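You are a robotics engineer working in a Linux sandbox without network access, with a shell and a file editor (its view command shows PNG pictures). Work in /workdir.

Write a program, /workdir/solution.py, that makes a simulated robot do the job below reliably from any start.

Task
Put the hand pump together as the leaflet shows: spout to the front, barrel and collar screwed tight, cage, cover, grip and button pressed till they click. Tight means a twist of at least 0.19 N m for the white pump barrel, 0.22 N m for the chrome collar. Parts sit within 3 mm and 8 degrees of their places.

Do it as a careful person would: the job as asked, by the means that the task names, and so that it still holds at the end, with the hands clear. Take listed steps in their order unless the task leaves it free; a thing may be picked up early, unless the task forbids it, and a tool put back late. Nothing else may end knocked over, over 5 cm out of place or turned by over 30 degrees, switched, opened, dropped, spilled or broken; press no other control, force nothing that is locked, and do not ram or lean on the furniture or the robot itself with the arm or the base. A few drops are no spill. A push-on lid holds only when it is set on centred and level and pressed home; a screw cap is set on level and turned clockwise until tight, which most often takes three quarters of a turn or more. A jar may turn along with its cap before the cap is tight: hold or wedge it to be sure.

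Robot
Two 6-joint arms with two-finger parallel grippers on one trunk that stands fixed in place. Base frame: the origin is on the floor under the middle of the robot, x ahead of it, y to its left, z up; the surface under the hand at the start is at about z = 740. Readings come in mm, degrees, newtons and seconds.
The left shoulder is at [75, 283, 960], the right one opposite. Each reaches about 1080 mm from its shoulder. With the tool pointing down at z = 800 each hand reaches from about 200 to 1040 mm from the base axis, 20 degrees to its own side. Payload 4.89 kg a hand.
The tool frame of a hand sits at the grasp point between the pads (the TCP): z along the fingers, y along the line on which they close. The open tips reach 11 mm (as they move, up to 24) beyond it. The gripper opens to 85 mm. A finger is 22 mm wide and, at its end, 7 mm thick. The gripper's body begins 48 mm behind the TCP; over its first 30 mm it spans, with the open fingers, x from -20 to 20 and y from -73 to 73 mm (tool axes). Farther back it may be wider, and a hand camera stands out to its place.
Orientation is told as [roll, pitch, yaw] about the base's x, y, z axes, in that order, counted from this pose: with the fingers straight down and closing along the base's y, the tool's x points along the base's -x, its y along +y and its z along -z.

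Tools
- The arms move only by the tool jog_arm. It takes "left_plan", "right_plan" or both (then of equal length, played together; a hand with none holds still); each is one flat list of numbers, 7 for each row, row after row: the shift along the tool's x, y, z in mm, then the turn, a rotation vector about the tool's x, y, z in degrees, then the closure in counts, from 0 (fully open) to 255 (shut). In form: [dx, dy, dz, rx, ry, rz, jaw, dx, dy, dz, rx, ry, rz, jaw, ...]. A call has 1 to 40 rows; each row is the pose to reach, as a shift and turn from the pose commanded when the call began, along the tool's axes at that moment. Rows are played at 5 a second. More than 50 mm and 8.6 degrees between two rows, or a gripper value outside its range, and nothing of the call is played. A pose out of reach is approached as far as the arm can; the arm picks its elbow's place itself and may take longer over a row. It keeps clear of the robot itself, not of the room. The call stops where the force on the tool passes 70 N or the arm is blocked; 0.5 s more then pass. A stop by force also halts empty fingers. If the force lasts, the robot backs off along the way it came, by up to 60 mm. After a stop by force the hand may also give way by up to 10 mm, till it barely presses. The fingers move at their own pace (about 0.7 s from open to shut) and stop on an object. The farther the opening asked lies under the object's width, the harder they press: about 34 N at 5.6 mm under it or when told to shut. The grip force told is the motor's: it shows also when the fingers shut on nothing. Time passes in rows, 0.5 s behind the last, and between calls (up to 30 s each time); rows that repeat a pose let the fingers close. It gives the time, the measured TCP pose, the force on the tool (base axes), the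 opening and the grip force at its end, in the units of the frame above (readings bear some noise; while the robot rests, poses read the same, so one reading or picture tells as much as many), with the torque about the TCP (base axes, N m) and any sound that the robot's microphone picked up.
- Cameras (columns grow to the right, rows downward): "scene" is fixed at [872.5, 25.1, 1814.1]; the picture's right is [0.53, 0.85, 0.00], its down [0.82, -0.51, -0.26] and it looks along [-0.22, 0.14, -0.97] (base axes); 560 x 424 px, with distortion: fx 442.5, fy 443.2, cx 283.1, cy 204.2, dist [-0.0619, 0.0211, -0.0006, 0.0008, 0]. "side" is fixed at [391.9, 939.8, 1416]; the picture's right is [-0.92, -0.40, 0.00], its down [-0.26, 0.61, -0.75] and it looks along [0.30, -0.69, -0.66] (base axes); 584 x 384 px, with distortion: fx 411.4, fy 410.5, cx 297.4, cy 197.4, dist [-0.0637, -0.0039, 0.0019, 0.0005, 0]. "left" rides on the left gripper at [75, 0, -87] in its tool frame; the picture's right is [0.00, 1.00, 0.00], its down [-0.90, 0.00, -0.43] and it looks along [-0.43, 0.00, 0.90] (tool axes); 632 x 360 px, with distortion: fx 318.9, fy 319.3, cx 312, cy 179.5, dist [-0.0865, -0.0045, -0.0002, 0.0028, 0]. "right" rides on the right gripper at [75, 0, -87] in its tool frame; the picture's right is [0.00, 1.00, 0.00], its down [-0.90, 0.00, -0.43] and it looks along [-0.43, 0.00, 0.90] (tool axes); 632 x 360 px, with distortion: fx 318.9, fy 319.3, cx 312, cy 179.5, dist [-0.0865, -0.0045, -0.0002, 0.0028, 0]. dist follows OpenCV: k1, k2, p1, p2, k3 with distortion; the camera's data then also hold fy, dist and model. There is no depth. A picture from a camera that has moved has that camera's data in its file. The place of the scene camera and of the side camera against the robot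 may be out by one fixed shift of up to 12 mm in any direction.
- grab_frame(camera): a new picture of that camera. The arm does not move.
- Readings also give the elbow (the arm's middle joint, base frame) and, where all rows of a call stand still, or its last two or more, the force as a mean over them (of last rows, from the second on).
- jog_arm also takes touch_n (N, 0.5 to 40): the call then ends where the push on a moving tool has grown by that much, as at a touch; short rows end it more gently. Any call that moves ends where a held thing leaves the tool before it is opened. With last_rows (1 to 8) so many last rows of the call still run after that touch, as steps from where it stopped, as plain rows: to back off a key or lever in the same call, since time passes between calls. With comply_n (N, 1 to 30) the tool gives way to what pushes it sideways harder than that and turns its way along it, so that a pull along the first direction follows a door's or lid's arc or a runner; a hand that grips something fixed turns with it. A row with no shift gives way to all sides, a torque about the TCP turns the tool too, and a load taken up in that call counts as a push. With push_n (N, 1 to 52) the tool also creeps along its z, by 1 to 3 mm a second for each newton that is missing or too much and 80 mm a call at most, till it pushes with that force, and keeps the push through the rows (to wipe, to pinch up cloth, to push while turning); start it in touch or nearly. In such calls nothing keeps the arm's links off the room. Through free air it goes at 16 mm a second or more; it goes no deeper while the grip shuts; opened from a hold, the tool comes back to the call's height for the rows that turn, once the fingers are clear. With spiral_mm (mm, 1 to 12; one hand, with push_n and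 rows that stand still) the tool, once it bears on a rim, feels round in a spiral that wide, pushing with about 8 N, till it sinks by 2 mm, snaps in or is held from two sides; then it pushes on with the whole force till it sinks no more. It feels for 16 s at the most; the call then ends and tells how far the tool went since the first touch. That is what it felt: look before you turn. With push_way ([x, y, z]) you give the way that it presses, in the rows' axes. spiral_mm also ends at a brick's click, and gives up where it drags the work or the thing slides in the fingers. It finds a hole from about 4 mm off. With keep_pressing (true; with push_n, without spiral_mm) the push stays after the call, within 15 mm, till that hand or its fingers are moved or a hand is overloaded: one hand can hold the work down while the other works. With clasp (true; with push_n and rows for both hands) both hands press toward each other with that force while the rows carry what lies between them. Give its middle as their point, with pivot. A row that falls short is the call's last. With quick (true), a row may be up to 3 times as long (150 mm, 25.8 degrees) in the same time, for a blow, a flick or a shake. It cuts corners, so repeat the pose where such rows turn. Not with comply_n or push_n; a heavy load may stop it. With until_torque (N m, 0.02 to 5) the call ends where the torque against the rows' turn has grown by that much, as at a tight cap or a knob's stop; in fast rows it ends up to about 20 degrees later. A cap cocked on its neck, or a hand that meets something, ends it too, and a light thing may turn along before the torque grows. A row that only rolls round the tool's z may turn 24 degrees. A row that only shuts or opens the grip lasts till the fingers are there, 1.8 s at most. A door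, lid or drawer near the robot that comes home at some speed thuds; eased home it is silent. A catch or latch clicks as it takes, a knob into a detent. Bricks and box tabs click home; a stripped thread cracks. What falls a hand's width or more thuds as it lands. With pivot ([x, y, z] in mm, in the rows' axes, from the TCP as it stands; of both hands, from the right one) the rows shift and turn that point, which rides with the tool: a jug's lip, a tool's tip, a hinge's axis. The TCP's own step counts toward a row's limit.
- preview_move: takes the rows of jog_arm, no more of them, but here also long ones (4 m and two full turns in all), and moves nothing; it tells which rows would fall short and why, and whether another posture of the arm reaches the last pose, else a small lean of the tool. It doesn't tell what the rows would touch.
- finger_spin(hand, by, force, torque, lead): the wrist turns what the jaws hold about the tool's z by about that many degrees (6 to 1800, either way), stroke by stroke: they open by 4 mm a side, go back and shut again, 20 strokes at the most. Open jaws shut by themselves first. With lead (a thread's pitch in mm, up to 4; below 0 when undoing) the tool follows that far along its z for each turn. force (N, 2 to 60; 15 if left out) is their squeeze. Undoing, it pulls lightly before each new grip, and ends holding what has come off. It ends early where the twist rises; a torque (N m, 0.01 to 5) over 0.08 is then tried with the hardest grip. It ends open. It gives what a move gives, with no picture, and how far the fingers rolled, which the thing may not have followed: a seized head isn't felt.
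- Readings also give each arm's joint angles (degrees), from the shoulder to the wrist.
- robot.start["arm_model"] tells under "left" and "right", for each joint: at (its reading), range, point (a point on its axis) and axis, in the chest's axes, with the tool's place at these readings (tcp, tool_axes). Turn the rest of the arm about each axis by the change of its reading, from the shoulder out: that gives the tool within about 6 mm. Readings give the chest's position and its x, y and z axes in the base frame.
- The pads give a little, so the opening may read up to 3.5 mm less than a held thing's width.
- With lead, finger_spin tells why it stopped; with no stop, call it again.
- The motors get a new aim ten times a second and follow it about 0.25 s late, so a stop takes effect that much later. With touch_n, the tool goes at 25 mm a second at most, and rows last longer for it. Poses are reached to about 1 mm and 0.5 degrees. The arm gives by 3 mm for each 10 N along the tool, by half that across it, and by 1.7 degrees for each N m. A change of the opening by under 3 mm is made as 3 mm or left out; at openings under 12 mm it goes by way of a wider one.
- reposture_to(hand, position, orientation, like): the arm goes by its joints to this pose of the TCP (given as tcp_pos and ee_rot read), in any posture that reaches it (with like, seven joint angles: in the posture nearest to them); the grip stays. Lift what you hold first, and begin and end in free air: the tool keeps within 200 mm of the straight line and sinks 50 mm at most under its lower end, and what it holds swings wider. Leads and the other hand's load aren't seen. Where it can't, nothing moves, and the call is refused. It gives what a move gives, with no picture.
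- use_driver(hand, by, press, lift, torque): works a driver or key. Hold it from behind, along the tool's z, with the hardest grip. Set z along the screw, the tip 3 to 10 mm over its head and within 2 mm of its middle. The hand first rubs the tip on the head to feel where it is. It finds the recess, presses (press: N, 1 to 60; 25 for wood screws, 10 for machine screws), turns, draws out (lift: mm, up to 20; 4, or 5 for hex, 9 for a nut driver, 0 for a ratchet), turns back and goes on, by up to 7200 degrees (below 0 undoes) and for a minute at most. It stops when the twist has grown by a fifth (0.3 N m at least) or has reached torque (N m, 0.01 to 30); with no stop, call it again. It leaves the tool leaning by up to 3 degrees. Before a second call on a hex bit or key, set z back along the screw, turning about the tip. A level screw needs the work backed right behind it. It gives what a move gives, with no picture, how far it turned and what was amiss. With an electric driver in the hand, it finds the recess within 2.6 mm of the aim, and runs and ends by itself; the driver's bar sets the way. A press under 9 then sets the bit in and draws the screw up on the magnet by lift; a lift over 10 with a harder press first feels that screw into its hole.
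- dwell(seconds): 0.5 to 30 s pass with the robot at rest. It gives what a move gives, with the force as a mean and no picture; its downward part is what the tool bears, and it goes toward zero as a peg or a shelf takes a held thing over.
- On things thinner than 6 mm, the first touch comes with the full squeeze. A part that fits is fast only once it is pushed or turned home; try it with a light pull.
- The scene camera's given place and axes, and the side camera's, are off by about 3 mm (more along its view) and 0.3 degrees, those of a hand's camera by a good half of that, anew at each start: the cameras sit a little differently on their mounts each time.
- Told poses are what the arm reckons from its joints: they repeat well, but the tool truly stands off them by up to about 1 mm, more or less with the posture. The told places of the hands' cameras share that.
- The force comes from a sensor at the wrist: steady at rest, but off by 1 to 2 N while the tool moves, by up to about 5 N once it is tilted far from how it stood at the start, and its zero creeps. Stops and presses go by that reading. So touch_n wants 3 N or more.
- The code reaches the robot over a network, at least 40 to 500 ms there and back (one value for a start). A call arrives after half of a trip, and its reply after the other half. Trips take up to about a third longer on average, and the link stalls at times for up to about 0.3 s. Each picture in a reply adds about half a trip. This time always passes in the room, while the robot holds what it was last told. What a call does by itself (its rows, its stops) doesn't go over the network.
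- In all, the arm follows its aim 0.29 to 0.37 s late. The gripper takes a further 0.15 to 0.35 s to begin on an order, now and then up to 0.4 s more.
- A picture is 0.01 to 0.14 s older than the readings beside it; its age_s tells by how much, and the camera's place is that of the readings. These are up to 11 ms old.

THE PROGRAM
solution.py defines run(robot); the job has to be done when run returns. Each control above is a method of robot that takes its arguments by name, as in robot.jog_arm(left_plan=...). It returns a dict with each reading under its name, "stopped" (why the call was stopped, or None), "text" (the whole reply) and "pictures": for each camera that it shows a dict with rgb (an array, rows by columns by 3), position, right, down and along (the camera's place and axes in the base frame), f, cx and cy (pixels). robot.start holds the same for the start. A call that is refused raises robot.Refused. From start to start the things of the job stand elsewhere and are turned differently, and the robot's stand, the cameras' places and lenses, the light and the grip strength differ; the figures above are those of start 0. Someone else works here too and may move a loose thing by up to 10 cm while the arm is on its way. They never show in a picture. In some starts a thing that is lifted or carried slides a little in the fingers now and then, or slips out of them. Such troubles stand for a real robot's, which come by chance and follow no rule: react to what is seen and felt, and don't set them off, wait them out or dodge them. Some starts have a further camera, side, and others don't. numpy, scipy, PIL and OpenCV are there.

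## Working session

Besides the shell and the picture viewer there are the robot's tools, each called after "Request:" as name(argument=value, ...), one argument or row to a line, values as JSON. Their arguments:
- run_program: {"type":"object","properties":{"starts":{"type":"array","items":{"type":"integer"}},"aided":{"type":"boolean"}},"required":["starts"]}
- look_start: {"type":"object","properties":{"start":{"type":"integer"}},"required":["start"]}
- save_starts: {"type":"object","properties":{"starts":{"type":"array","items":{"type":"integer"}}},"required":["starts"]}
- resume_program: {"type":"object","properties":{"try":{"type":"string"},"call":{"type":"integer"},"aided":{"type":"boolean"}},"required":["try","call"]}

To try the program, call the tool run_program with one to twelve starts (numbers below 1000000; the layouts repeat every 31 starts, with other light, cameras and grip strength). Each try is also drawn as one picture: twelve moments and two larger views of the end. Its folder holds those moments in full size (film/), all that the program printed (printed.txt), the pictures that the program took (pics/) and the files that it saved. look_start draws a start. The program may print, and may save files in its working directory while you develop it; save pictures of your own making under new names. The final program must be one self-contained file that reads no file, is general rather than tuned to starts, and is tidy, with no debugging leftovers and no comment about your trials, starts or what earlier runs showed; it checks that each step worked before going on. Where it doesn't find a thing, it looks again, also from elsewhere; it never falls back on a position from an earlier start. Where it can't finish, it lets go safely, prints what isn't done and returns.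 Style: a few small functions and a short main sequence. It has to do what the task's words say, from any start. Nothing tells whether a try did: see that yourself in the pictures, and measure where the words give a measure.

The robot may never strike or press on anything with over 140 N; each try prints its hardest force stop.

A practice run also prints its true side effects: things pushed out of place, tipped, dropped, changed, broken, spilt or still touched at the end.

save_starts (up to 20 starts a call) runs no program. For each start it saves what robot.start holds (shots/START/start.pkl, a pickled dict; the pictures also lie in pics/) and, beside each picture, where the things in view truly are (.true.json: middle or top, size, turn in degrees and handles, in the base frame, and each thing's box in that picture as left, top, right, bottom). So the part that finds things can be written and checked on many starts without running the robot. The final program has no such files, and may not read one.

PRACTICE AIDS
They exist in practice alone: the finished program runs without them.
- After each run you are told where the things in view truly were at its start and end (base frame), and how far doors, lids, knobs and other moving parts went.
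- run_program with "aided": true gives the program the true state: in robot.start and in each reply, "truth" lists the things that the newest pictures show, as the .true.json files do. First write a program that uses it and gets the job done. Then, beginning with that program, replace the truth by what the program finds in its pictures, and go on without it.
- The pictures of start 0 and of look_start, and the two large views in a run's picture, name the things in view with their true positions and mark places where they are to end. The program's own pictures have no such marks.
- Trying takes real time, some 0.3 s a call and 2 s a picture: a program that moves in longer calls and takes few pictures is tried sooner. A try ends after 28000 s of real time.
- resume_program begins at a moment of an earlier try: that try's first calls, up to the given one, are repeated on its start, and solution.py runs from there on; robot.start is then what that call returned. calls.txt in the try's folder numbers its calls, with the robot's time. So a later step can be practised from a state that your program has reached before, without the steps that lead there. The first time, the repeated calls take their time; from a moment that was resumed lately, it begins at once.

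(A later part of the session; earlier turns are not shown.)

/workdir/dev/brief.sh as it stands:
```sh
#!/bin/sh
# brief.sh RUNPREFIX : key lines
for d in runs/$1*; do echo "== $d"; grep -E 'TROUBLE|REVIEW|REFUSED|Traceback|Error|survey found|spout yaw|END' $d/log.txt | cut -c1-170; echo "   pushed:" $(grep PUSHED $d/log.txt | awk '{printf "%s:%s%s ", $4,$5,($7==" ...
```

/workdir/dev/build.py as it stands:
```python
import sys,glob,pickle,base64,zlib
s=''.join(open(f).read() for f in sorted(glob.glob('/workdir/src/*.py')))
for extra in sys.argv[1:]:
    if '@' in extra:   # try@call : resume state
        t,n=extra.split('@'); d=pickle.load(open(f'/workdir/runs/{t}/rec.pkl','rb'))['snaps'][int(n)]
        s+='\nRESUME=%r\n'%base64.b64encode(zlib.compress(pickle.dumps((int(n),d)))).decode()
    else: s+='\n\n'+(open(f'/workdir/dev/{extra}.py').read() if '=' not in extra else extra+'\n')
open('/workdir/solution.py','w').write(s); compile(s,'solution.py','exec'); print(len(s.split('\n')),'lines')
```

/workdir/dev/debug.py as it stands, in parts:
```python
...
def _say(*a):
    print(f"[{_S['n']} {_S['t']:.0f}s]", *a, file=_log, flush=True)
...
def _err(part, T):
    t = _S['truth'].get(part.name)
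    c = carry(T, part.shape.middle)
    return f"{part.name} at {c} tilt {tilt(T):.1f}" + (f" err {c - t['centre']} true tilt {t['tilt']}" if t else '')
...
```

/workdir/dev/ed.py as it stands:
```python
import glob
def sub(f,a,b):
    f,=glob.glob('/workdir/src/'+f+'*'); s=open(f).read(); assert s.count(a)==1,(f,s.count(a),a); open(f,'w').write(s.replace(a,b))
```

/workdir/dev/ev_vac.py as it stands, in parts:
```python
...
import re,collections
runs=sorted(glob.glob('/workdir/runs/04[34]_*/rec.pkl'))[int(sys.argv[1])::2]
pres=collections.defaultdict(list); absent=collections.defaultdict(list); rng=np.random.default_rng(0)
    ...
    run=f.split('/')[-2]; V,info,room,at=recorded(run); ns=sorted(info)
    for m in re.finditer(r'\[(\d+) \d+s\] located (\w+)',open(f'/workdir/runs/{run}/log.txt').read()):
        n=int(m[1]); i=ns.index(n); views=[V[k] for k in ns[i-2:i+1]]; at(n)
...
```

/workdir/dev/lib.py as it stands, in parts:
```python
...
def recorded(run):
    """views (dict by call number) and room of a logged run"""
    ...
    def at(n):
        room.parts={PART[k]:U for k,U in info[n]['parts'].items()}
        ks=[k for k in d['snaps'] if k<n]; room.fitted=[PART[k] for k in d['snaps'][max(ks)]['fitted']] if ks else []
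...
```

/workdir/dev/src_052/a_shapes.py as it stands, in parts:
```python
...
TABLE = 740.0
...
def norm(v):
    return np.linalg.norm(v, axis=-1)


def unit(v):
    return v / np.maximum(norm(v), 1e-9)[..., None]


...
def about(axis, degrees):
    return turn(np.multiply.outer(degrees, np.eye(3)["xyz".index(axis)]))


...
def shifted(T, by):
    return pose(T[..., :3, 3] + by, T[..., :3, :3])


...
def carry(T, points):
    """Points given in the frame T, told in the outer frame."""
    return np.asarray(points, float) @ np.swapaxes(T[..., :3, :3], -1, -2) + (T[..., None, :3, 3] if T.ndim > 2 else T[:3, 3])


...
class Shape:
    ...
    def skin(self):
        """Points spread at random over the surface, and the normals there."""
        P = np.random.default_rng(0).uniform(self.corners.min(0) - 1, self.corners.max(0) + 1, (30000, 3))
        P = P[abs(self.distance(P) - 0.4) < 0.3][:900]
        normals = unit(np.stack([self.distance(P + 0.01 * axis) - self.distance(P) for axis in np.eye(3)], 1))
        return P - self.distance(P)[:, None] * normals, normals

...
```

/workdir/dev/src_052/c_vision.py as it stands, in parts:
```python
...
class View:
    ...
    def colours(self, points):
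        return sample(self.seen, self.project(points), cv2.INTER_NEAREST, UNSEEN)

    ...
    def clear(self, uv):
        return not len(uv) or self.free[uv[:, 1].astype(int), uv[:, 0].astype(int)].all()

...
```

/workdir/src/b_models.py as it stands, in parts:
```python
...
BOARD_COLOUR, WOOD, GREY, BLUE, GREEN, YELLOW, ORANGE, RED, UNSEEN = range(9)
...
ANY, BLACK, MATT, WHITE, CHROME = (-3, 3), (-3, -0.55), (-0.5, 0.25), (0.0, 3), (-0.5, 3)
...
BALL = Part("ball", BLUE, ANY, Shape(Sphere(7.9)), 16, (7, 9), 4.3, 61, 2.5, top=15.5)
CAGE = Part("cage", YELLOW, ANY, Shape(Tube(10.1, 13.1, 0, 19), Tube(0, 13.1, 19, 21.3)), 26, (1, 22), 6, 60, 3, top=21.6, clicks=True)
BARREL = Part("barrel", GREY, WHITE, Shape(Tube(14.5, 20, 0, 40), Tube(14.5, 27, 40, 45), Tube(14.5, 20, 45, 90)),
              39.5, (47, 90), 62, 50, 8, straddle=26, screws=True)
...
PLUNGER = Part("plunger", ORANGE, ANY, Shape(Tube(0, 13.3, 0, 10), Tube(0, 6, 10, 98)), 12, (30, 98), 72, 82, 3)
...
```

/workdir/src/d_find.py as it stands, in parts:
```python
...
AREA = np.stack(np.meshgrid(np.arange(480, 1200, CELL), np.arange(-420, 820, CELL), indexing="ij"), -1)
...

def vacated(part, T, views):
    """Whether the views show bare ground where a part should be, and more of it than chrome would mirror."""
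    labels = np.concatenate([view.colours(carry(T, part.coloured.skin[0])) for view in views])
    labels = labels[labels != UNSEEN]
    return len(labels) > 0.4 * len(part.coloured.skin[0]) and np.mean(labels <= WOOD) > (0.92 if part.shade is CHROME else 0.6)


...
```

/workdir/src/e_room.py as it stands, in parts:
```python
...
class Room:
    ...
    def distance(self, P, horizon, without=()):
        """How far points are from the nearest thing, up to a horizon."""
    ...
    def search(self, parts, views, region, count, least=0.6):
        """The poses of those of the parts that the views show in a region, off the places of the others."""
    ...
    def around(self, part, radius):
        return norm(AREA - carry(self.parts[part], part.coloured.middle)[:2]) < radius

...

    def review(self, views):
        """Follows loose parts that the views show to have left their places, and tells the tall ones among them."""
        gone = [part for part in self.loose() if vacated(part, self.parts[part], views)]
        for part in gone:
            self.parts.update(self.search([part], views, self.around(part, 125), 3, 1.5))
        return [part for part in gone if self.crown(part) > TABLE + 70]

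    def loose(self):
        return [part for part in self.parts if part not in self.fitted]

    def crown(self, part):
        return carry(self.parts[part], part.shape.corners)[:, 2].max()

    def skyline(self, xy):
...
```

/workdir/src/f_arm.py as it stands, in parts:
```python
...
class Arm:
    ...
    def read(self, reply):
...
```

```bash
cd /workdir; sh dev/brief.sh 054; sed -n '/INSTALL barrel/,/survey found/p' runs/054_start54/log.txt | cut -c1-230 | head -90; grep -h "examine\|located" runs/054_start2024/log.txt runs/054_start12/log.txt| cut -c1-150
```

```text
== runs/054_start12
[22 32s] survey found 13
[68 132s] survey found 13
[179 479s] END cpu 44
   pushed: ball:-0.0 cage:0.3c barrel:1.0
== runs/054_start2024
[22 28s] survey found 13
[68 120s] survey found 13
[185 453s] END cpu 51
   pushed: ball:-0.0 cage:0.1c barrel:0.4
== runs/054_start31
[22 37s] survey found 13
[68 152s] survey found 13
[181 520s] END cpu 48
   pushed: ball:0.2 cage:0.7c barrel:0.8
== runs/054_start40
[22 32s] survey found 13
[68 132s] survey found 13
[147 323s] REVIEW moved button at [830.2 -57.7 754.9] tilt 0.9 err [ 8.2 -9.7 -8.1] true tilt 0
[177 480s] END cpu 49
   pushed: ball:-0.4 cage:-0.1c barrel:0.4
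== runs/054_start54
[22 28s] survey found 13
[68 121s] survey found 13
[137 274s] !! TROUBLE the barrel slipped out of the fingers ['seat', 'travel', 'play']
[163 328s] !! TROUBLE the barrel slipped out of the fingers ['seat', 'travel', 'play']
[197 384s] survey found 12
[219 427s] survey found 12
[241 469s] survey found 12
[263 512s] survey found 12
[285 553s] survey found 12
[285 553s] !! TROUBLE the barrel is nowhere to be seen ['locate']
[287 570s] END cpu 117
   pushed: ball:-0.7 cage:-0.1c
== runs/054_start59
[22 27s] survey found 13
[68 120s] survey found 13
[184 447s] END cpu 43
   pushed: ball:0.1 cage:0.6c barrel:1.1
[122 239s] ==== INSTALL barrel last jog_arm
[123 242s]      . jog l 11  [716.  466.7 854.9] [ 0.2  0.  15.2] F [0.  0.6 0.1] w 85.3 0.1 tz 0.02 
[125 247s]      . jog l 18  [715.6 467.2 855.2] [  0.2  -0.1 134.9] F [-0.3  0.   0.1] w 85.3 0.0 tz 0.0 
[127 252s]      . jog l 21  [715.8 466.9 854.5] [  0.2   0.2 -27.5] F [ 0.   0.3 -0.1] w 85.3 0.1 tz -0.01 
[128 255s]      . jog l 12  [715.7 467.  855.2] [  -0.1   -0.2 -105.1] F [-0.2 -0.4 -0.2] w 85.3 0.0 tz 0.0 
[129 255s]   examine 0.88 barrel at [716.4 467.2 785. ] tilt 0.0 err [-0.6 -0.8 -0. ] true tilt 0
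[129 255s]   examine 0.88 barrel at [716.4 467.2 785. ] tilt 0.0 err [-0.6 -0.8 -0. ] true tilt 0
[129 255s] located barrel at [716.4 467.2 785. ] tilt 0.0 err [-0.6 -0.8 -0. ] true tilt 0
[129 255s] pick left barrel lean 0 tool tilt 0 [ 0.   0.  84.5]
[130 264s]      . jog l 22  [716.3 467.1 874.3] [ 0.  -0.1 15.1] F [0.1 0.7 0.2] w 50.3 0.0 tz 0.0 
[132 266s]      . jog l 2  [715.9 467.9 849.3] [ 0.  -0.1 15.1] F [0.3 0.2 0.3] w 50.3 0.0 tz 0.02 
[133 268s]      . jog l 6 {'touch_n': 4} [716.1 467.9 824.8] [ 0.  -0.1 15.1] F [-0.3 -0.1  0.1] w 50.3 0.0 tz 0.02 
[134 269s]      . jog l 1  [716.1 467.8 825. ] [ 0.  -0.1 15.1] F [-0.4  0.2  0. ] w 39.1 45.6 tz 0.01 
[135 270s]      . jog l 1  [716.1 467.9 825. ] [ 0.  -0.1 15.1] F [-0.4 -0.3 -0.2] w 39.1 45.2 tz 0.01 
[136 272s]      . jog l 4  [716.1 467.5 859.2] [ 0.  -0.1 15.1] F [ 0.1 -0.2 -0.4] w 39.1 44.9 tz -0.01 
[136 272s] seat barrel
[137 274s]      . jog l 16  [729.9 372.5 909.1] [ 0.3 -0.2  7.4] F [ 0.   0.  -0.8] w 29.9 0.3 tz 0.0 stopped in row 9 (left hand): the held thing left the tool; the commanded pose is now the measured one
[137 274s] !! TROUBLE the barrel slipped out of the fingers ['seat', 'travel', 'play']
[137 274s] recover left
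[137 274s] recover right
[137 274s] ==== INSTALL barrel last jog_arm
[138 275s]      . jog l 3  [730.1 372.1 885.3] [ 0.2  0.  15.1] F [-0.7 -0.3 -1. ] w 85.3 0.1 tz 0.02 
[140 281s]      . jog l 22  [730.  372.2 885.2] [   0.1   -0.1 -135. ] F [0.2 0.2 0.4] w 85.3 0.1 tz 0.01 
[142 284s]      . jog l 11  [689.7 375.9 876.2] [ 23.   -7.6 -76.7] F [ 0.1  0.5 -0.2] w 85.3 0.0 tz 0.0 
[143 284s]   examine -0.52 barrel at [734.9 379.1 766.8] tilt 99.0 err [  8.9 -34.9 -18.2] true tilt 0
[144 289s]      . jog l 6  [730.3 372.4 955. ] [ -0.2   0.  -75.3] F [-0.6  0.5 -0.8] w 85.3 0.0 tz -0.03 
[146 294s]      . jog l 18  [661.1 377.6 940.1] [-18.5 -15.7  47.5] F [ 0.6  0.9 -0.3] w 85.3 0.1 tz -0.02 
[148 298s]      . jog l 13  [730.1 373.1 955.2] [  0.   -0.2 120. ] F [-0.3  0.1 -0.2] w 85.3 0.0 tz 0.0 
[150 300s]      . jog l 5  [725.  413.4 853.9] [  0.   -0.2 120. ] F [-0.5 -0.5 -0.7] w 85.3 0.0 tz 0.0 
[152 305s]      . jog l 18  [724.9 413.4 854. ] [-0.2  0.2 -0.2] F [-0.3  0.  -0.4] w 85.3 0.1 tz 0.02 
[154 309s]      . jog l 18  [725.2 413.5 854.4] [   0.1   -0.3 -119.8] F [-0.7 -0.6 -0.9] w 85.3 0.1 tz 0.0 
[155 309s]   examine 0.85 barrel at [725.3 413.6 785. ] tilt 0.0 err [-0.7 -0.4 -0. ] true tilt 0
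[155 309s]   examine 0.85 barrel at [725.3 413.6 785. ] tilt 0.0 err [-0.7 -0.4 -0. ] true tilt 0
[155 309s] located barrel at [725.3 413.6 785. ] tilt 0.0 err [-0.7 -0.4 -0. ] true tilt 0
[155 309s] pick left barrel lean 0 tool tilt 0 [ 0.   0.  84.5]
[156 318s]      . jog l 24  [725.7 413.1 874.1] [ 0.1 -0.2 14.6] F [0.3 0.3 0. ] w 51.3 0.0 tz 0.01 
[158 320s]      . jog l 2  [725.2 413.2 849.2] [ 0.1  0.  15.1] F [ 0.1  0.8 -0.3] w 51.3 0.1 tz 0.01 
[159 322s]      . jog l 6 {'touch_n': 4} [725.5 413.3 824.7] [ 0.1  0.  15.1] F [0.6 0.2 0.6] w 51.3 0.1 tz 0.02 
[160 324s]      . jog l 1  [725.5 413.3 824.4] [ 0.1  0.  14.6] F [0.5 0.5 0.5] w 39.4 45.5 tz 0.01 
[161 325s]      . jog l 1  [725.5 413.3 824.4] [ 0.1  0.  14.6] F [0.5 0.3 0.5] w 39.4 45.3 tz 0.01 
[162 326s]      . jog l 4  [725.5 413.4 859. ] [ 0.1  0.  14.6] F [-0.9  0.6 -1.5] w 39.4 45.9 tz -0.03 
[162 326s] seat barrel
[163 328s]      . jog l 14  [732.8 358.6 872.8] [ 0.  -0.1  8.7] F [ 0.2  0.5 -0.8] w 30.9 0.2 tz -0.01 stopped in row 5 (left hand): the held thing left the tool; the commanded pose is now the measured one
[163 328s] !! TROUBLE the barrel slipped out of the fingers ['seat', 'travel', 'play']
[163 328s] recover left
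[163 328s] recover right
[163 328s] ==== INSTALL barrel last jog_arm
[164 330s]      . jog l 3  [732.8 358.5 884.9] [-0.1 -0.2 14.9] F [-0.2 -0.5 -0.7] w 84.7 0.0 tz -0.02 
[166 335s]      . jog l 22  [732.5 358.4 884.8] [   0.    0. -135.] F [-0.2  0.  -0.9] w 84.7 0.0 tz 0.01  heard: thud, thud
[168 339s]      . jog l 11  [691.9 362.2 876.2] [ 22.7  -7.8 -76.9] F [ 0.4  0.5 -0.4] w 84.7 0.0 tz 0.01 
[169 339s]   examine -0.62 barrel at [739.  352.4 782.8] tilt 99.0 err [238.  144.4 755.8] true tilt 99
[170 344s]      . jog l 6  [732.3 358.3 955.1] [  0.   -0.1 -74.8] F [ 0.7 -0.1 -0.1] w 84.7 0.0 tz -0.02 
[172 348s]      . jog l 18  [663.5 364.9 940.5] [-18.8 -15.   47.5] F [-1.   0.5  0.3] w 84.7 0.2 tz 0.0 
[174 352s]      . jog l 13  [733.  358.5 954.9] [ -0.1  -0.1 119.9] F [ 0.1 -0.7 -0.4] w 84.7 0.0 tz -0.01 
[176 357s]      . jog l 19  [ 519.7  539.9 1060.1] [ 0.  -0.1 -0.1] F [-0.2 -0.3 -0.1] w 84.7 0.0 tz 0.0 
[177 360s]      . jog r 13  [720.2 -99.8 969.3] [ 0.2 25.8  0. ] F [ 0.2 -0.1 -0.3] w 85.3 0.0 tz -0.02 
[179 363s]      . jog r 6  [ 720.6 -260.3  968.8] [ 0.2 25.8  0. ] F [ 0.1 -0.1 -0.5] w 85.3 0.1 tz -0.04 
[181 365s]      . jog r 6  [ 835.  -259.6  973.7] [-0.1  0.  -0.1] F [-0.4  0.9 -0.2] w 85.3 0.1 tz 0.0 
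[183 367s]      . jog r 6  [835.  -99.4 973.2] [-0.1  0.  -0.1] F [0.2 0.6 0. ] w 85.3 0.1 tz 0.01 
[185 371s]      . jog r 14  [ 519.6 -540.6 1059.6] [-0.3  0.   0.2] F [0.6 0.8 0.1] w 85.3 0.1 tz 0.0 
[186 373s]      . jog l 7  [720.1 559.7 968.5] [ 0.1 25.5  0.2] F [ 0.9 -0.9  0.5] w 84.7 0.0 tz -0.06 
[188 375s]      . jog l 6  [719.7 400.  969.7] [ 0.1 25.4  0.2] F [1.2 0.5 0.1] w 84.7 0.1 tz 0.02 
[190 377s]      . jog l 6  [720.5 239.7 969.2] [ 0.1 25.4  0.2] F [1.4 0.6 0.4] w 84.7 0.0 tz 0.01 
[192 379s]      . jog l 6  [720.   80.2 969.9] [ 0.  25.4 -0.3] F [1.3 0.6 0.1] w 84.7 0.0 tz 0.02 
[194 382s]      . jog l 6  [ 800.2   80.8 1040.6] [-0.1  0.   0. ] F [-0.4  0.  -0.7] w 84.7 0.0 tz -0.01 
[196 384s]      . jog l 6  [ 800.   240.1 1040.1] [-0.1  0.   0. ] F [ 0.3 -0.6 -0.6] w 84.7 0.1 tz -0.01 
[197 384s] survey found 12
[75 149s]   examine 0.72 plunger at [721.1 152.4 750.1] tilt 94.7 err [0.1 1.4 0.1] true tilt 95
[75 149s]   examine 0.72 plunger at [721.1 152.4 750.1] tilt 94.7 err [0.1 1.4 0.1] true tilt 95
[75 149s] located plunger at [721.1 152.4 750.1] tilt 94.7 err [0.1 1.4 0.1] true tilt 95
[94 192s]   examine 0.98 ball at [620.5 206.5 747.9] tilt 0.0 err [-0.5 -0.5 -0.1] true tilt 0
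[94 192s]   examine 0.98 ball at [620.5 206.5 747.9] tilt 0.0 err [-0.5 -0.5 -0.1] true tilt 0
[94 192s] located ball at [620.5 206.5 747.9] tilt 0.0 err [-0.5 -0.5 -0.1] true tilt 0
[118 240s]   examine 0.95 cage at [717.1 -29.1 758.6] tilt 0.0 err [-0.9 -0.1 -0.4] true tilt 0
[118 240s]   examine 0.95 cage at [717.1 -29.1 758.6] tilt 0.0 err [-0.9 -0.1 -0.4] true tilt 0
[118 240s] located cage at [717.1 -29.1 758.6] tilt 0.0 err [-0.9 -0.1 -0.4] true tilt 0
[145 293s]   examine 0.82 barrel at [697.1 235.8 785. ] tilt 0.0 err [-0.9 -0.2 -0. ] true tilt 0
[145 293s]   examine 0.82 barrel at [697.1 235.8 785. ] tilt 0.0 err [-0.9 -0.2 -0. ] true tilt 0
[145 293s] located barrel at [697.1 235.8 785. ] tilt 0.0 err [-0.9 -0.2 -0. ] true tilt 0
[74 160s]   examine 0.80 bush at [876.8 124.8 747.8] tilt 0.0 err [-0.2  0.8 -0.2] true tilt 0
[74 160s]   examine 0.81 bush at [876.9 124.8 747.8] tilt 0.0 err [-0.1  0.8 -0.2] true tilt 0
[74 160s]   examine 0.33 button at [875.7 125.3 753.7] tilt 23.3 err [ 71.7 226.3  -9.3] true tilt 0
[74 160s] located bush at [876.9 124.8 747.8] tilt 0.0 err [-0.1  0.8 -0.2] true tilt 0
[94 208s]   examine 1.02 ball at [ 682.7 -207.1  755.9] tilt 0.0 err [ 0.7  0.9 -0.1] true tilt 0
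[94 208s]   examine 1.03 ball at [ 682.7 -207.1  755.9] tilt 0.0 err [ 0.7  0.9 -0.1] true tilt 0
[94 208s] located ball at [ 682.7 -207.1  755.9] tilt 0.0 err [ 0.7  0.9 -0.1] true tilt 0
[119 266s]   examine 1.02 cage at [664.2 -91.4 758.6] tilt 0.0 err [ 0.2  0.6 -0.4] true tilt 0
[119 266s]   examine 1.01 cage at [664.2 -91.4 758.6] tilt 0.0 err [ 0.2  0.6 -0.4] true tilt 0
[119 266s] located cage at [664.2 -91.4 758.6] tilt 0.0 err [ 0.2  0.6 -0.4] true tilt 0
[150 330s]   examine 0.80 barrel at [664.6 231.2 785. ] tilt 0.0 err [-0.4  0.2 -0. ] true tilt 0
[150 330s]   examine 0.80 barrel at [664.6 231.2 785. ] tilt 0.0 err [-0.4  0.2 -0. ] true tilt 0
[150 330s] located barrel at [664.6 231.2 785. ] tilt 0.0 err [-0.4  0.2 -0. ] true tilt 0
```

```bash
cd /workdir; python3 - <<'E'
import sys; sys.path[:0]=['dev']
from ed import sub
sub('d_','''def vacated(part, T, views):
    """Whether the views show bare ground where a part should be, and more of it than chrome would mirror."""
    labels = np.concatenate([view.colours(carry(T, part.coloured.skin[0])) for view in views])
    labels = labels[labels != UNSEEN]
    return len(labels) > 0.4 * len(part.coloured.skin[0]) and np.mean(labels <= WOOD) > (0.92 if part.shade is CHROME else 0.6)
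''','''def bareness(part, T, views):
    """The share of a part's place in which the views show the ground; 0 if they show too little of that place."""
    labels = np.concatenate([view.colours(carry(T, part.coloured.skin[0])) for view in views])
    labels = labels[labels != UNSEEN]
    return np.mean(labels <= WOOD) if len(labels) > 0.4 * len(part.coloured.skin[0]) else 0
''')
sub('e_','''        gone = [part for part in self.loose() if vacated(part, self.parts[part], views)]
''','''        tall = [part for part in self.loose() if self.crown(part) > TABLE + 70]
        gone = [part for part in self.loose() if bareness(part, self.parts[part], views) > (0.6 if part in tall else 0.92)]
''')
sub('e_','return [part for part in gone if self.crown(part) > TABLE + 70]','return [part for part in gone if part in tall]')
E
cat > dev/t_moved.py <<'E'
def get_bearings(arms, _f=get_bearings):
    _f(arms)
    room = arms[0].room
    for part in (BARREL, PLUNGER):
        if room.crown(part) > TABLE + 70:
            T = room.parts[part]
            near = min((BALL, CAGE), key=lambda p: norm(room.parts[p][:2, 3] - T[:2, 3]))
            way = unit((T[:3, 3] - room.parts[near][:3, 3]) * [1, 1, 0])
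            options = [shifted(T, 75 * about('z', float(a)) @ way) for a in (0, 30, -30, 60, -60, 90, -90, 120, -120)]
            ok = [U for U in options if room.table[norm(AREA - U[:2, 3]) < 20].all() and room.distance(carry(U, [[0, 0, 12], [0, 0, 40]]), 30, [part]).min() > 11
                  and all(norm(U[:2, 3] - V[:2, 3]) > 55 for p, V in room.parts.items() if p is not part) and norm(U[:2, 3] - room.base[:2, 3]) > 100]
            if ok:
                room.parts[part] = ok[0]
                _say('REVIEW faked', _err(part, ok[0]), 'dist to', near.name, norm(room.parts[near][:2, 3] - T[:2, 3]))
E
python3 dev/build.py debug t_moved ONLY="'barrel'"
```

```text
1905 lines
```

Request:
run_program(
  starts=[9,13,23,18,3,7],
  aided=true,
)

```text
start 9: the program ran to its end; ended at 499 s after 192 calls; force stops 0; side effects: none; picture: runs/055_start9/film.png
truly, at the start (base frame, mm): blue valve ball middle [621.0, 207.0, 748.0], turned -108.0 degrees; black gasket middle [986.0, -140.0, 742.0], turned 33.0 degrees; chrome spout middle [729.0, 502.0, 758.0], turned -86.0 degrees; green outlet valve middle [700.0, -204.0, 749.0], turned -90.0 degrees; orange plunger middle [721.0, 151.0, 750.0], turned 22.0 degrees; grey guide bush middle [627.0, -53.0, 748.0], turned 20.0 degrees; red rod seal middle [835.0, -98.0, 750.0], turned 90.0 degrees; yellow ball cage middle [718.0, -29.0, 759.0], turned 7.0 degrees; white pump barrel middle [698.0, 236.0, 785.0], turned -115.0 degrees; chrome valve cover middle [754.0, -198.0, 752.0], turned 175.0 degrees; chrome collar middle [833.0, 26.0, 765.0], turned -91.0 degrees; black ribbed grip middle [756.0, 374.0, 750.0], turned -102.0 degrees; grey grip button middle [822.0, -49.0, 763.0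], turned -31.0 degrees; small draining board middle [801.0, -48.0, 750.0], turned -91.0 degrees
truly, at the end (base frame, mm): blue valve ball middle [794.0, 180.0, 809.0], turned -96.0 degrees; black gasket middle [986.0, -140.0, 742.0], turned 33.0 degrees; chrome spout middle [729.0, 502.0, 758.0], turned -86.0 degrees; green outlet valve middle [700.0, -204.0, 749.0], turned -90.0 degrees; orange plunger middle [665.0, 334.0, 750.0], turned 106.0 degrees; grey guide bush middle [627.0, -53.0, 748.0], turned 20.0 degrees; red rod seal middle [835.0, -98.0, 750.0], turned 90.0 degrees; yellow ball cage middle [794.0, 180.0, 811.0], turned 25.0 degrees; white pump barrel middle [794.0, 180.0, 835.0], turned -119.0 degrees; chrome valve cover middle [754.0, -198.0, 752.0], turned 175.0 degrees; chrome collar middle [833.0, 26.0, 765.0], turned -91.0 degrees; black ribbed grip middle [756.0, 374.0, 750.0], turned -102.0 degrees; grey grip button middle [822.0, -49.0, 763.0], turned -31.0 degrees; small draining board middle [801.0, -48.0, 750.0], turned -91.0 degrees; hand pump leaflet middle [938.0, 420.0, 873.0], turned -90.0 degrees
The barrel is tight at 0.56 N m.

start 13: the program ran to its end; ended at 438 s after 168 calls; force stops 0; side effects: none; picture: runs/055_start13/film.png
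truly, at the start (base frame, mm): blue valve ball middle [606.0, 240.0, 748.0], turned 56.0 degrees; black gasket middle [962.0, -133.0, 742.0], turned 116.0 degrees; chrome spout middle [715.0, 514.0, 758.0], turned -48.0 degrees; green outlet valve middle [1007.0, 36.0, 749.0], turned 173.0 degrees; orange plunger middle [956.0, 161.0, 789.0], turned 160.0 degrees; grey guide bush middle [832.0, -141.0, 756.0], turned -36.0 degrees; red rod seal middle [624.0, 157.0, 742.0], turned 145.0 degrees; yellow ball cage middle [672.0, -34.0, 759.0], turned -88.0 degrees; white pump barrel middle [706.0, 272.0, 785.0], turned -67.0 degrees; chrome valve cover middle [738.0, -181.0, 752.0], turned -178.0 degrees; chrome collar middle [803.0, 47.0, 765.0], turned -88.0 degrees; black ribbed grip middle [719.0, 360.0, 750.0], turned -146.0 degrees; grey grip button middle [812.0, -33.0, 763.0], turned -88.0 degrees; small draining board middle [777.0, -29.0, 750.0], turned -88.0 degrees
truly, at the end (base frame, mm): blue valve ball middle [794.0, 180.0, 809.0], turned 67.0 degrees; black gasket middle [962.0, -133.0, 742.0], turned 116.0 degrees; chrome spout middle [715.0, 514.0, 758.0], turned -48.0 degrees; green outlet valve middle [1007.0, 36.0, 749.0], turned 173.0 degrees; orange plunger middle [956.0, 161.0, 789.0], turned 160.0 degrees; grey guide bush middle [832.0, -141.0, 756.0], turned -36.0 degrees; red rod seal middle [624.0, 157.0, 742.0], turned 145.0 degrees; yellow ball cage middle [794.0, 180.0, 811.0], turned -61.0 degrees; white pump barrel middle [794.0, 180.0, 835.0], turned -64.0 degrees; chrome valve cover middle [738.0, -181.0, 752.0], turned -178.0 degrees; chrome collar middle [803.0, 47.0, 765.0], turned -88.0 degrees; black ribbed grip middle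 [719.0, 360.0, 750.0], turned -146.0 degrees; grey grip button middle [812.0, -33.0, 763.0], turned -88.0 degrees; small draining board middle [777.0, -29.0, 750.0], turned -88.0 degrees; hand pump leaflet middle [938.0, 420.0, 873.0], turned -90.0 degrees
The barrel is tight at 0.58 N m.

start 23: the program ran to its end; ended at 442 s after 174 calls; force stops 0; side effects: none; picture: runs/055_start23/film.png
truly, at the start (base frame, mm): blue valve ball middle [604.0, 410.0, 748.0], turned 90.0 degrees; black gasket middle [935.0, -2.0, 742.0], turned 82.0 degrees; chrome spout middle [689.0, 607.0, 758.0], turned -94.0 degrees; green outlet valve middle [781.0, -44.0, 757.0], turned -126.0 degrees; orange plunger middle [856.0, 268.0, 789.0], turned 107.0 degrees; grey guide bush middle [942.0, 175.0, 748.0], turned -77.0 degrees; red rod seal middle [631.0, -84.0, 750.0], turned -95.0 degrees; yellow ball cage middle [613.0, 38.0, 759.0], turned -90.0 degrees; white pump barrel middle [717.0, 468.0, 785.0], turned -87.0 degrees; chrome valve cover middle [696.0, -65.0, 759.0], turned -133.0 degrees; chrome collar middle [748.0, 113.0, 765.0], turned -90.0 degrees; black ribbed grip middle [605.0, 489.0, 750.0], turned -75.0 degrees; grey grip button middle [731.0, 26.0, 761.0], turned 38.0 degrees; hand pump leaflet middle [889.0, 527.0, 873.0], turned -92.0 degrees; small draining board middle [718.0, 38.0, 750.0], turned -90.0 degrees
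truly, at the end (base frame, mm): blue valve ball middle [744.0, 280.0, 809.0], turned 75.0 degrees; black gasket middle [935.0, -2.0, 742.0], turned 82.0 degrees; chrome spout middle [689.0, 607.0, 758.0], turned -94.0 degrees; green outlet valve middle [781.0, -44.0, 757.0], turned -126.0 degrees; orange plunger middle [856.0, 268.0, 789.0], turned 107.0 degrees; grey guide bush middle [942.0, 175.0, 748.0], turned -77.0 degrees; red rod seal middle [631.0, -84.0, 750.0], turned -95.0 degrees; yellow ball cage middle [744.0, 280.0, 811.0], turned -72.0 degrees; white pump barrel middle [744.0, 280.0, 835.0], turned -96.0 degrees; chrome valve cover middle [696.0, -65.0, 759.0], turned -133.0 degrees; chrome collar middle [748.0, 113.0, 765.0], turned -90.0 degrees; black ribbed grip middle [605.0, 489.0, 750.0], turned -75.0 degrees; grey grip button middle [731.0, 26.0, 761.0], turned 38.0 degrees; small draining board middle [718.0, 38.0, 750.0], turned -90.0 degrees; hand pump leaflet middle [889.0, 527.0, 873.0], turned -92.0 degrees
The barrel is tight at 0.74 N m.

start 18: the program ran to its end; ended at 488 s after 187 calls; force stops 0; side effects: none; picture: runs/055_start18/film.png
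truly, at the start (base frame, mm): blue valve ball middle [905.0, 32.0, 748.0], turned -8.0 degrees; black gasket middle [918.0, -25.0, 749.0], turned -95.0 degrees; chrome spout middle [715.0, 452.0, 758.0], turned 150.0 degrees; green outlet valve middle [626.0, -137.0, 749.0], turned 159.0 degrees; orange plunger middle [848.0, -253.0, 797.0], turned -7.0 degrees; grey guide bush middle [1003.0, -120.0, 748.0], turned -15.0 degrees; red rod seal middle [663.0, 160.0, 742.0], turned -73.0 degrees; yellow ball cage middle [689.0, -155.0, 759.0], turned -90.0 degrees; white pump barrel middle [780.0, 189.0, 785.0], turned -77.0 degrees; chrome valve cover middle [753.0, -185.0, 759.0], turned 52.0 degrees; chrome collar middle [815.0, -95.0, 765.0], turned -87.0 degrees; black ribbed grip middle [659.0, 252.0, 750.0], turned -127.0 degrees; grey grip button middle [829.0, -160.0, 763.0], turned -90.0 degrees; hand pump leaflet middle [942.0, 288.0, 873.0], turned -88.0 degrees; white hose elbow middle [739.0, 599.0, 769.0], turned -90.0 degrees; small draining board middle [794.0, -155.0, 750.0], turned -90.0 degrees
truly, at the end (base frame, mm): blue valve ball middle [794.0, 80.0, 809.0], turned -41.0 degrees; black gasket middle [918.0, -25.0, 749.0], turned -95.0 degrees; chrome spout middle [715.0, 452.0, 758.0], turned 150.0 degrees; green outlet valve middle [626.0, -137.0, 749.0], turned 159.0 degrees; orange plunger middle [848.0, -253.0, 797.0], turned -7.0 degrees; grey guide bush middle [1003.0, -120.0, 748.0], turned -15.0 degrees; red rod seal middle [663.0, 160.0, 742.0], turned -73.0 degrees; yellow ball cage middle [794.0, 80.0, 811.0], turned -63.0 degrees; white pump barrel middle [794.0, 80.0, 835.0], turned -65.0 degrees; chrome valve cover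 middle [753.0, -185.0, 759.0], turned 52.0 degrees; chrome collar middle [815.0, -95.0, 765.0], turned -87.0 degrees; black ribbed grip middle [659.0, 252.0, 750.0], turned -127.0 degrees; grey grip button middle [829.0, -160.0, 763.0], turned -90.0 degrees; hand pump leaflet middle [943.0, 289.0, 873.0], turned -88.0 degrees; small draining board middle [794.0, -155.0, 750.0], turned -90.0 degrees
The barrel is tight at 0.50 N m.

start 3: the program ran to its end; ended at 430 s after 167 calls; force stops 0; side effects: none; picture: runs/055_start3/film.png
truly, at the start (base frame, mm): blue valve ball middle [688.0, 325.0, 748.0], turned -30.0 degrees; black gasket middle [740.0, 249.0, 742.0], turned 96.0 degrees; chrome spout middle [732.0, 482.0, 758.0], turned -104.0 degrees; green outlet valve middle [935.0, -27.0, 757.0], turned -166.0 degrees; orange plunger middle [915.0, -118.0, 797.0], turned 53.0 degrees; grey guide bush middle [677.0, 26.0, 748.0], turned -36.0 degrees; red rod seal middle [717.0, -104.0, 750.0], turned -172.0 degrees; yellow ball cage middle [769.0, -15.0, 759.0], turned -67.0 degrees; white pump barrel middle [824.0, 370.0, 785.0], turned -92.0 degrees; chrome valve cover middle [826.0, -202.0, 751.0], turned 162.0 degrees; chrome collar middle [895.0, 44.0, 765.0], turned -94.0 degrees; black ribbed grip middle [733.0, 387.0, 750.0], turned -83.0 degrees; grey grip button middle [894.0, -36.0, 763.0], turned -94.0 degrees; small draining board middle [860.0, -29.0, 750.0], turned -94.0 degrees
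truly, at the end (base frame, mm): blue valve ball middle [844.0, 180.0, 809.0], turned -33.0 degrees; black gasket middle [740.0, 249.0, 742.0], turned 96.0 degrees; chrome spout middle [732.0, 482.0, 758.0], turned -104.0 degrees; green outlet valve middle [935.0, -27.0, 757.0], turned -166.0 degrees; orange plunger middle [915.0, -118.0, 797.0], turned 53.0 degrees; grey guide bush middle [677.0, 26.0, 748.0], turned -36.0 degrees; red rod seal middle [717.0, -104.0, 750.0], turned -172.0 degrees; yellow ball cage middle [844.0, 180.0, 811.0], turned -52.0 degrees; white pump barrel middle [844.0, 180.0, 835.0], turned -95.0 degrees; chrome valve cover middle [826.0, -202.0, 751.0], turned 162.0 degrees; chrome collar middle [895.0, 44.0, 765.0], turned -94.0 degrees; black ribbed grip middle [733.0, 387.0, 750.0], turned -83.0 degrees; grey grip button middle [894.0, -36.0, 763.0], turned -94.0 degrees; small draining board middle [860.0, -29.0, 750.0], turned -94.0 degrees; hand pump leaflet middle [976.0, 418.0, 873.0], turned -87.0 degrees
The barrel is tight at 0.59 N m.

start 7: the program ran to its end; ended at 503 s after 200 calls; force stops 0; side effects: none; picture: runs/055_start7/film.png
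truly, at the start (base frame, mm): blue valve ball middle [832.0, -264.0, 756.0], turned 101.0 degrees; black gasket middle [890.0, 7.0, 742.0], turned -83.0 degrees; chrome spout middle [655.0, 388.0, 758.0], turned -77.0 degrees; green outlet valve middle [735.0, -252.0, 757.0], turned 148.0 degrees; orange plunger middle [911.0, -163.0, 789.0], turned 41.0 degrees; grey guide bush middle [605.0, -266.0, 756.0], turned 84.0 degrees; red rod seal middle [657.0, -6.0, 742.0], turned -42.0 degrees; yellow ball cage middle [600.0, -181.0, 759.0], turned -45.0 degrees; white pump barrel middle [668.0, 193.0, 785.0], turned -83.0 degrees; chrome valve cover middle [671.0, -211.0, 759.0], turned 37.0 degrees; chrome collar middle [738.0, -105.0, 765.0], turned 96.0 degrees; black ribbed grip middle [642.0, 294.0, 750.0], turned -134.0 degrees; grey grip button middle [749.0, -164.0, 763.0], turned -90.0 degrees; small draining board middle [714.0, -159.0, 750.0], turned -90.0 degrees; hand pump leaflet middle [878.0, 330.0, 873.0], turned -86.0 degrees
truly, at the end (base frame, mm): black gasket middle [890.0, 7.0, 742.0], turned -83.0 degrees; chrome spout middle [655.0, 388.0, 758.0], turned -77.0 degrees; green outlet valve middle [735.0, -252.0, 757.0], turned 148.0 degrees; orange plunger middle [911.0, -163.0, 789.0], turned 41.0 degrees; grey guide bush middle [605.0, -266.0, 756.0], turned 84.0 degrees; red rod seal middle [657.0, -6.0, 742.0], turned -42.0 degrees; yellow ball cage middle [744.0, 80.0, 811.0], turned -4.0 degrees; white pump barrel middle [744.0, 80.0, 835.0], turned -77.0 degrees; chrome valve cover middle [671.0, -211.0, 759.0], turned 37.0 degrees; chrome collar middle [738.0, -105.0, 765.0], turned 96.0 degrees; black ribbed grip middle [642.0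, 294.0, 750.0], turned -134.0 degrees; grey grip button middle [749.0, -164.0, 763.0], turned -90.0 degrees; small draining board middle [714.0, -159.0, 750.0], turned -90.0 degrees; hand pump leaflet middle [878.0, 330.0, 873.0], turned -86.0 degrees
The barrel is tight at 0.62 N m.
```

```bash
cd /workdir; for d in runs/055_*; do echo == $d; grep -E "REVIEW|located|INSTALL|TROUBLE|Traceback|Error" $d/log.txt | cut -c1-150; done
```

```text
== runs/055_start13
[68 128s] REVIEW faked barrel at [777.2 294.6 784.2] tilt 0.3 err [71.2 22.6 -0.8] true tilt 0 dist to ball 105.42492209441362
[68 128s] REVIEW faked plunger at [1023.1  128.   789.1] tilt 0.4 err [ 67.1 -33.    0.1] true tilt 0 dist to cage 344.4132775699747
[68 128s] ==== INSTALL ball last grab_frame
[75 157s] located ball at [605.9 240.  747.9] tilt 0.0 err [-0.1  0.  -0.1] true tilt 0
[92 190s] ==== INSTALL cage last jog_arm
[99 207s] located cage at [671.8 -33.9 758.6] tilt 0.0 err [-0.2  0.1 -0.4] true tilt 0
[120 248s] ==== INSTALL barrel last jog_arm
[139 289s] located barrel at [706.4 272.  785. ] tilt 0.0 err [ 0.4 -0.  -0. ] true tilt 0
== runs/055_start18
[68 126s] REVIEW faked barrel at [732.7 248.2 785.5] tilt 0.1 err [-47.3  59.2   0.5] true tilt 0 dist to ball 200.6001935099782
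[68 126s] REVIEW faked plunger at [ 912.2 -292.2  797.5] tilt 0.6 err [ 64.2 -39.2   0.5] true tilt 0 dist to cage 187.27986273149344
[68 126s] ==== INSTALL ball last grab_frame
[74 154s] located ball at [904.9  32.3 747.9] tilt 0.0 err [-0.1  0.3 -0.1] true tilt 0
[94 199s] located ball at [782.3 346.1 747.9] tilt 0.0 err [ 0.3  0.1 -0.1] true tilt 0
[94 199s] REVIEW tall gone ['barrel']
[94 199s] REVIEW moved barrel at [780.2 189.5 785.1] tilt 0.6 err [0.2 0.5 0.1] true tilt 0
[100 213s] located barrel at [780.1 189.7 785. ] tilt 0.0 err [ 0.1  0.7 -0. ] true tilt 0
[106 231s] located ball at [782.2 346.3 747.9] tilt 0.0 err [ 0.2  0.3 -0.1] true tilt 0
[124 268s] ==== INSTALL cage last jog_arm
[131 285s] located cage at [ 688.9 -154.8  758.6] tilt 0.0 err [-0.1  0.2 -0.4] true tilt 0
[151 324s] ==== INSTALL barrel last jog_arm
[158 340s] located barrel at [780.1 189.5 785. ] tilt 0.0 err [ 0.1  0.5 -0. ] true tilt 0
== runs/055_start23
[68 127s] REVIEW faked barrel at [782.9 502.5 784.6] tilt 0.3 err [65.9 34.5 -0.4] true tilt 0 dist to ball 126.78874046438696
[68 127s] REVIEW faked plunger at [920.  230.5 789.5] tilt 0.5 err [ 64.  -37.5   0.5] true tilt 0 dist to ball 289.17498475998144
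[68 127s] ==== INSTALL ball last grab_frame
[75 155s] located ball at [604.1 410.1 747.9] tilt 0.0 err [ 0.1  0.1 -0.1] true tilt 0
[92 188s] ==== INSTALL cage last jog_arm
[99 205s] located cage at [613.5  37.9 758.6] tilt 0.0 err [ 0.5 -0.1 -0.4] true tilt 0
[124 253s] ==== INSTALL barrel last jog_arm
[143 298s] located barrel at [716.8 468.  785. ] tilt 0.0 err [-0.2  0.  -0. ] true tilt 0
== runs/055_start3
[68 124s] REVIEW faked barrel at [837.3 444.  784.5] tilt 0.3 err [13.3 74.  -0.5] true tilt 0 dist to ball 142.7528509406898
[68 124s] REVIEW faked plunger at [ 976.5 -162.3  797. ] tilt 0.1 err [ 61.5 -44.3  -0. ] true tilt 0 dist to cage 179.6555993684104
[68 124s] ==== INSTALL ball last grab_frame
[75 152s] located ball at [687.6 325.1 747.9] tilt 0.0 err [-0.4  0.1 -0.1] true tilt 0
[92 184s] ==== INSTALL cage last jog_arm
[99 201s] located cage at [768.4 -14.9 758.6] tilt 0.0 err [-0.6  0.1 -0.4] true tilt 0
[119 239s] ==== INSTALL barrel last jog_arm
[138 283s] located barrel at [823.5 369.9 785. ] tilt 0.0 err [-0.5 -0.1 -0. ] true tilt 0
== runs/055_start7
[68 126s] REVIEW faked barrel at [716. 250. 785.] tilt 0.2 err [48. 57.  0.] true tilt 0 dist to cage 380.4301288301929
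[68 126s] REVIEW faked plunger at [ 954.7 -104.1  791.1] tilt 0.7 err [43.7 58.9  2.1] true tilt 0 dist to ball 126.04064416499416
[68 126s] ==== INSTALL ball last grab_frame
[74 152s] located ball at [ 832.4 -264.3  755.9] tilt 0.0 err [ 0.4 -0.3 -0.1] true tilt 0
[74 152s] REVIEW tall gone ['plunger']
[74 152s] REVIEW moved plunger at [ 911.7 -164.5  786.9] tilt 2.2 err [ 0.7 -1.5 -2.1] true tilt 0
[80 168s] located plunger at [ 911.1 -163.9  789. ] tilt 0.0 err [ 0.1 -0.9  0. ] true tilt 0
[86 182s] located ball at [ 832.3 -264.4  755.9] tilt 0.0 err [ 0.3 -0.4 -0.1] true tilt 0
[107 229s] located ball at [584.   10.1 747.9] tilt 0.0 err [ 0.  -0.9 -0.1] true tilt 0
[124 261s] ==== INSTALL cage last jog_arm
[131 278s] located cage at [ 599.6 -181.6  758.6] tilt 0.0 err [-0.4 -0.6 -0.4] true tilt 0
[152 320s] ==== INSTALL barrel last jog_arm
[171 362s] located barrel at [596.8 186.2 785. ] tilt 0.0 err [ 0.8 -0.8 -0. ] true tilt 0
== runs/055_start9
[68 124s] REVIEW faked barrel at [744.2 293.7 785.1] tilt 0.4 err [46.2 57.7  0.1] true tilt 0 dist to ball 81.68439330345163
[75 154s] located plunger at [721.7 151.7 750.1] tilt 94.7 err [0.7 0.7 0.1] true tilt 95
[75 154s] REVIEW tall gone ['barrel']
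[75 154s] REVIEW moved barrel at [697.9 236.  784.9] tilt 0.4 err [-0.1  0.  -0.1] true tilt 0
[81 168s] located barrel at [697.6 235.7 785. ] tilt 0.0 err [-0.4 -0.3 -0. ] true tilt 0
[87 184s] located plunger at [721.8 152.6 750.1] tilt 94.7 err [0.8 1.6 0.1] true tilt 95
[100 218s] ==== INSTALL ball last jog_arm
[106 230s] located ball at [620.9 206.7 747.9] tilt 0.0 err [-0.1 -0.3 -0.1] true tilt 0
[123 265s] ==== INSTALL cage last jog_arm
[130 282s] located cage at [717.6 -29.3 758.6] tilt 0.0 err [-0.4 -0.3 -0.4] true tilt 0
[154 326s] ==== INSTALL barrel last jog_arm
[161 342s] located barrel at [697.6 235.9 785. ] tilt 0.0 err [-0.4 -0.1 -0. ] true tilt 0
```

```bash
cd /workdir; python3 - <<'E'
import sys; sys.path[:0]=['dev']
from ed import sub
sub('d_','''the ground; 0 if they show too little of that place."""''','''the ground; a half if they show too little of that place."""''')
sub('d_','len(part.coloured.skin[0]) else 0\n','len(part.coloured.skin[0]) else 0.5\n')
s=open('src/e_room.py').read()
a=s.index('    def review(self'); b=s.index('    def loose(self')
s=s[:a]+'''    def review(self, views):
        """Follows loose parts that the views show to have left their places, and tells the tall ones among them."""
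        strays = []
        for part in self.loose():
            T, tall, bare = self.parts[part], self.crown(part) > TABLE + 70, bareness(part, self.parts[part], views)
            if bare > (0.4 if tall else 0.92):
                U = self.search([part], views, self.around(part, 125), 3, 1.5).get(part, T)
                if bare > 0.6 or norm(U[:3, 3] - T[:3, 3]) > 20:
                    self.parts[part] = U
                    strays += [part] * bool(tall)
        return strays

'''+s[b:]
open('src/e_room.py','w').write(s)
E
cat > dev/ev_vac2.py <<'E'
from lib import *
import re
runs=sorted(glob.glob('/workdir/runs/055_*/rec.pkl')+glob.glob('/workdir/runs/054_*/rec.pkl')+glob.glob('/workdir/runs/04[34]_*/rec.pkl'))[int(sys.argv[1])::2]
cnt=0; t00=time.time()
for f in runs:
    run=f.split('/')[-2]; V,info,room,at=recorded(run); ns=sorted(info)
    for m in re.finditer(r'\[(\d+) \d+s\] located (\w+)',open(f'/workdir/runs/{run}/log.txt').read()):
        n=int(m[1]); i=ns.index(n); views=[V[k] for k in ns[i-2:i+1]]; at(n); old=dict(room.parts); tr=info[n]['truth']; cnt+=1
        r=room.review(views)
        for p in room.loose():
            if p.name not in tr or p.name==m[2]: continue
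            e0,e1=(norm(carry(T,p.shape.middle)-tr[p.name]['centre']) for T in (old[p],room.parts[p]))
            if p in r or room.parts[p] is not old[p] or (e0>25 and p in (BARREL,PLUNGER)): print(run,n,m[2],'|',p.name,'stray' if p in r else '','err %.0f -> %.0f'%(e0,e1),'dist %.0f'%norm(np.array(tr[p.name]['centre'])-tr[m[2]]['centre']),flush=True)
        V.clear()
print(cnt,time.time()-t00)
E
cd dev; export OMP_NUM_THREADS=1; python3 ev_vac2.py 0 > /tmp/o0 2>&1 & python3 ev_vac2.py 1 > /tmp/o1 2>&1; wait; cat /tmp/o0 /tmp/o1 | sort
```

```text
043_start1018 128 barrel | plunger stray err 18 -> 122 dist 231
055_start13 139 barrel | plunger  err 75 -> 75 dist 274
055_start13 75 ball | barrel stray err 75 -> 0 dist 111
055_start13 75 ball | plunger  err 75 -> 75 dist 361
055_start13 99 cage | barrel  err 75 -> 75 dist 309
055_start13 99 cage | plunger  err 75 -> 75 dist 346
055_start18 100 barrel | plunger  err 75 -> 75 dist 447
055_start18 106 ball | plunger  err 75 -> 75 dist 605
055_start18 131 cage | plunger  err 75 -> 75 dist 191
055_start18 158 barrel | plunger  err 75 -> 75 dist 447
055_start18 74 ball | barrel  err 76 -> 76 dist 204
055_start18 74 ball | plunger  err 75 -> 75 dist 295
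055_start18 94 ball | barrel stray err 76 -> 1 dist 161
055_start18 94 ball | plunger  err 75 -> 75 dist 605
055_start23 143 barrel | plunger  err 74 -> 74 dist 244
055_start23 75 ball | barrel stray err 74 -> 1 dist 132
055_start23 75 ball | plunger  err 74 -> 74 dist 292
055_start23 99 cage | barrel  err 74 -> 74 dist 443
055_start23 99 cage | plunger  err 74 -> 74 dist 336
055_start3 138 barrel | plunger  err 76 -> 76 dist 497
055_start3 75 ball | barrel stray err 75 -> 1 dist 148
055_start3 75 ball | plunger  err 76 -> 76 dist 500
055_start3 99 cage | barrel  err 75 -> 75 dist 390
055_start3 99 cage | plunger stray err 76 -> 5 dist 183
055_start7 107 ball | barrel  err 75 -> 75 dist 204
055_start7 131 cage | barrel  err 75 -> 75 dist 381
055_start7 74 ball | barrel  err 75 -> 75 dist 486
055_start7 74 ball | plunger stray err 73 -> 3 dist 132
055_start7 80 plunger | barrel  err 75 -> 75 dist 431
055_start7 86 ball | barrel  err 75 -> 75 dist 486
055_start9 75 plunger | barrel stray err 74 -> 0 dist 95
176 36.95289731025696
186 37.733108043670654
```

```bash
cd /workdir; python3 dev/build.py; cp solution.py dev/final_056.py; cp -r src dev/src_056
```

```text
1770 lines
```

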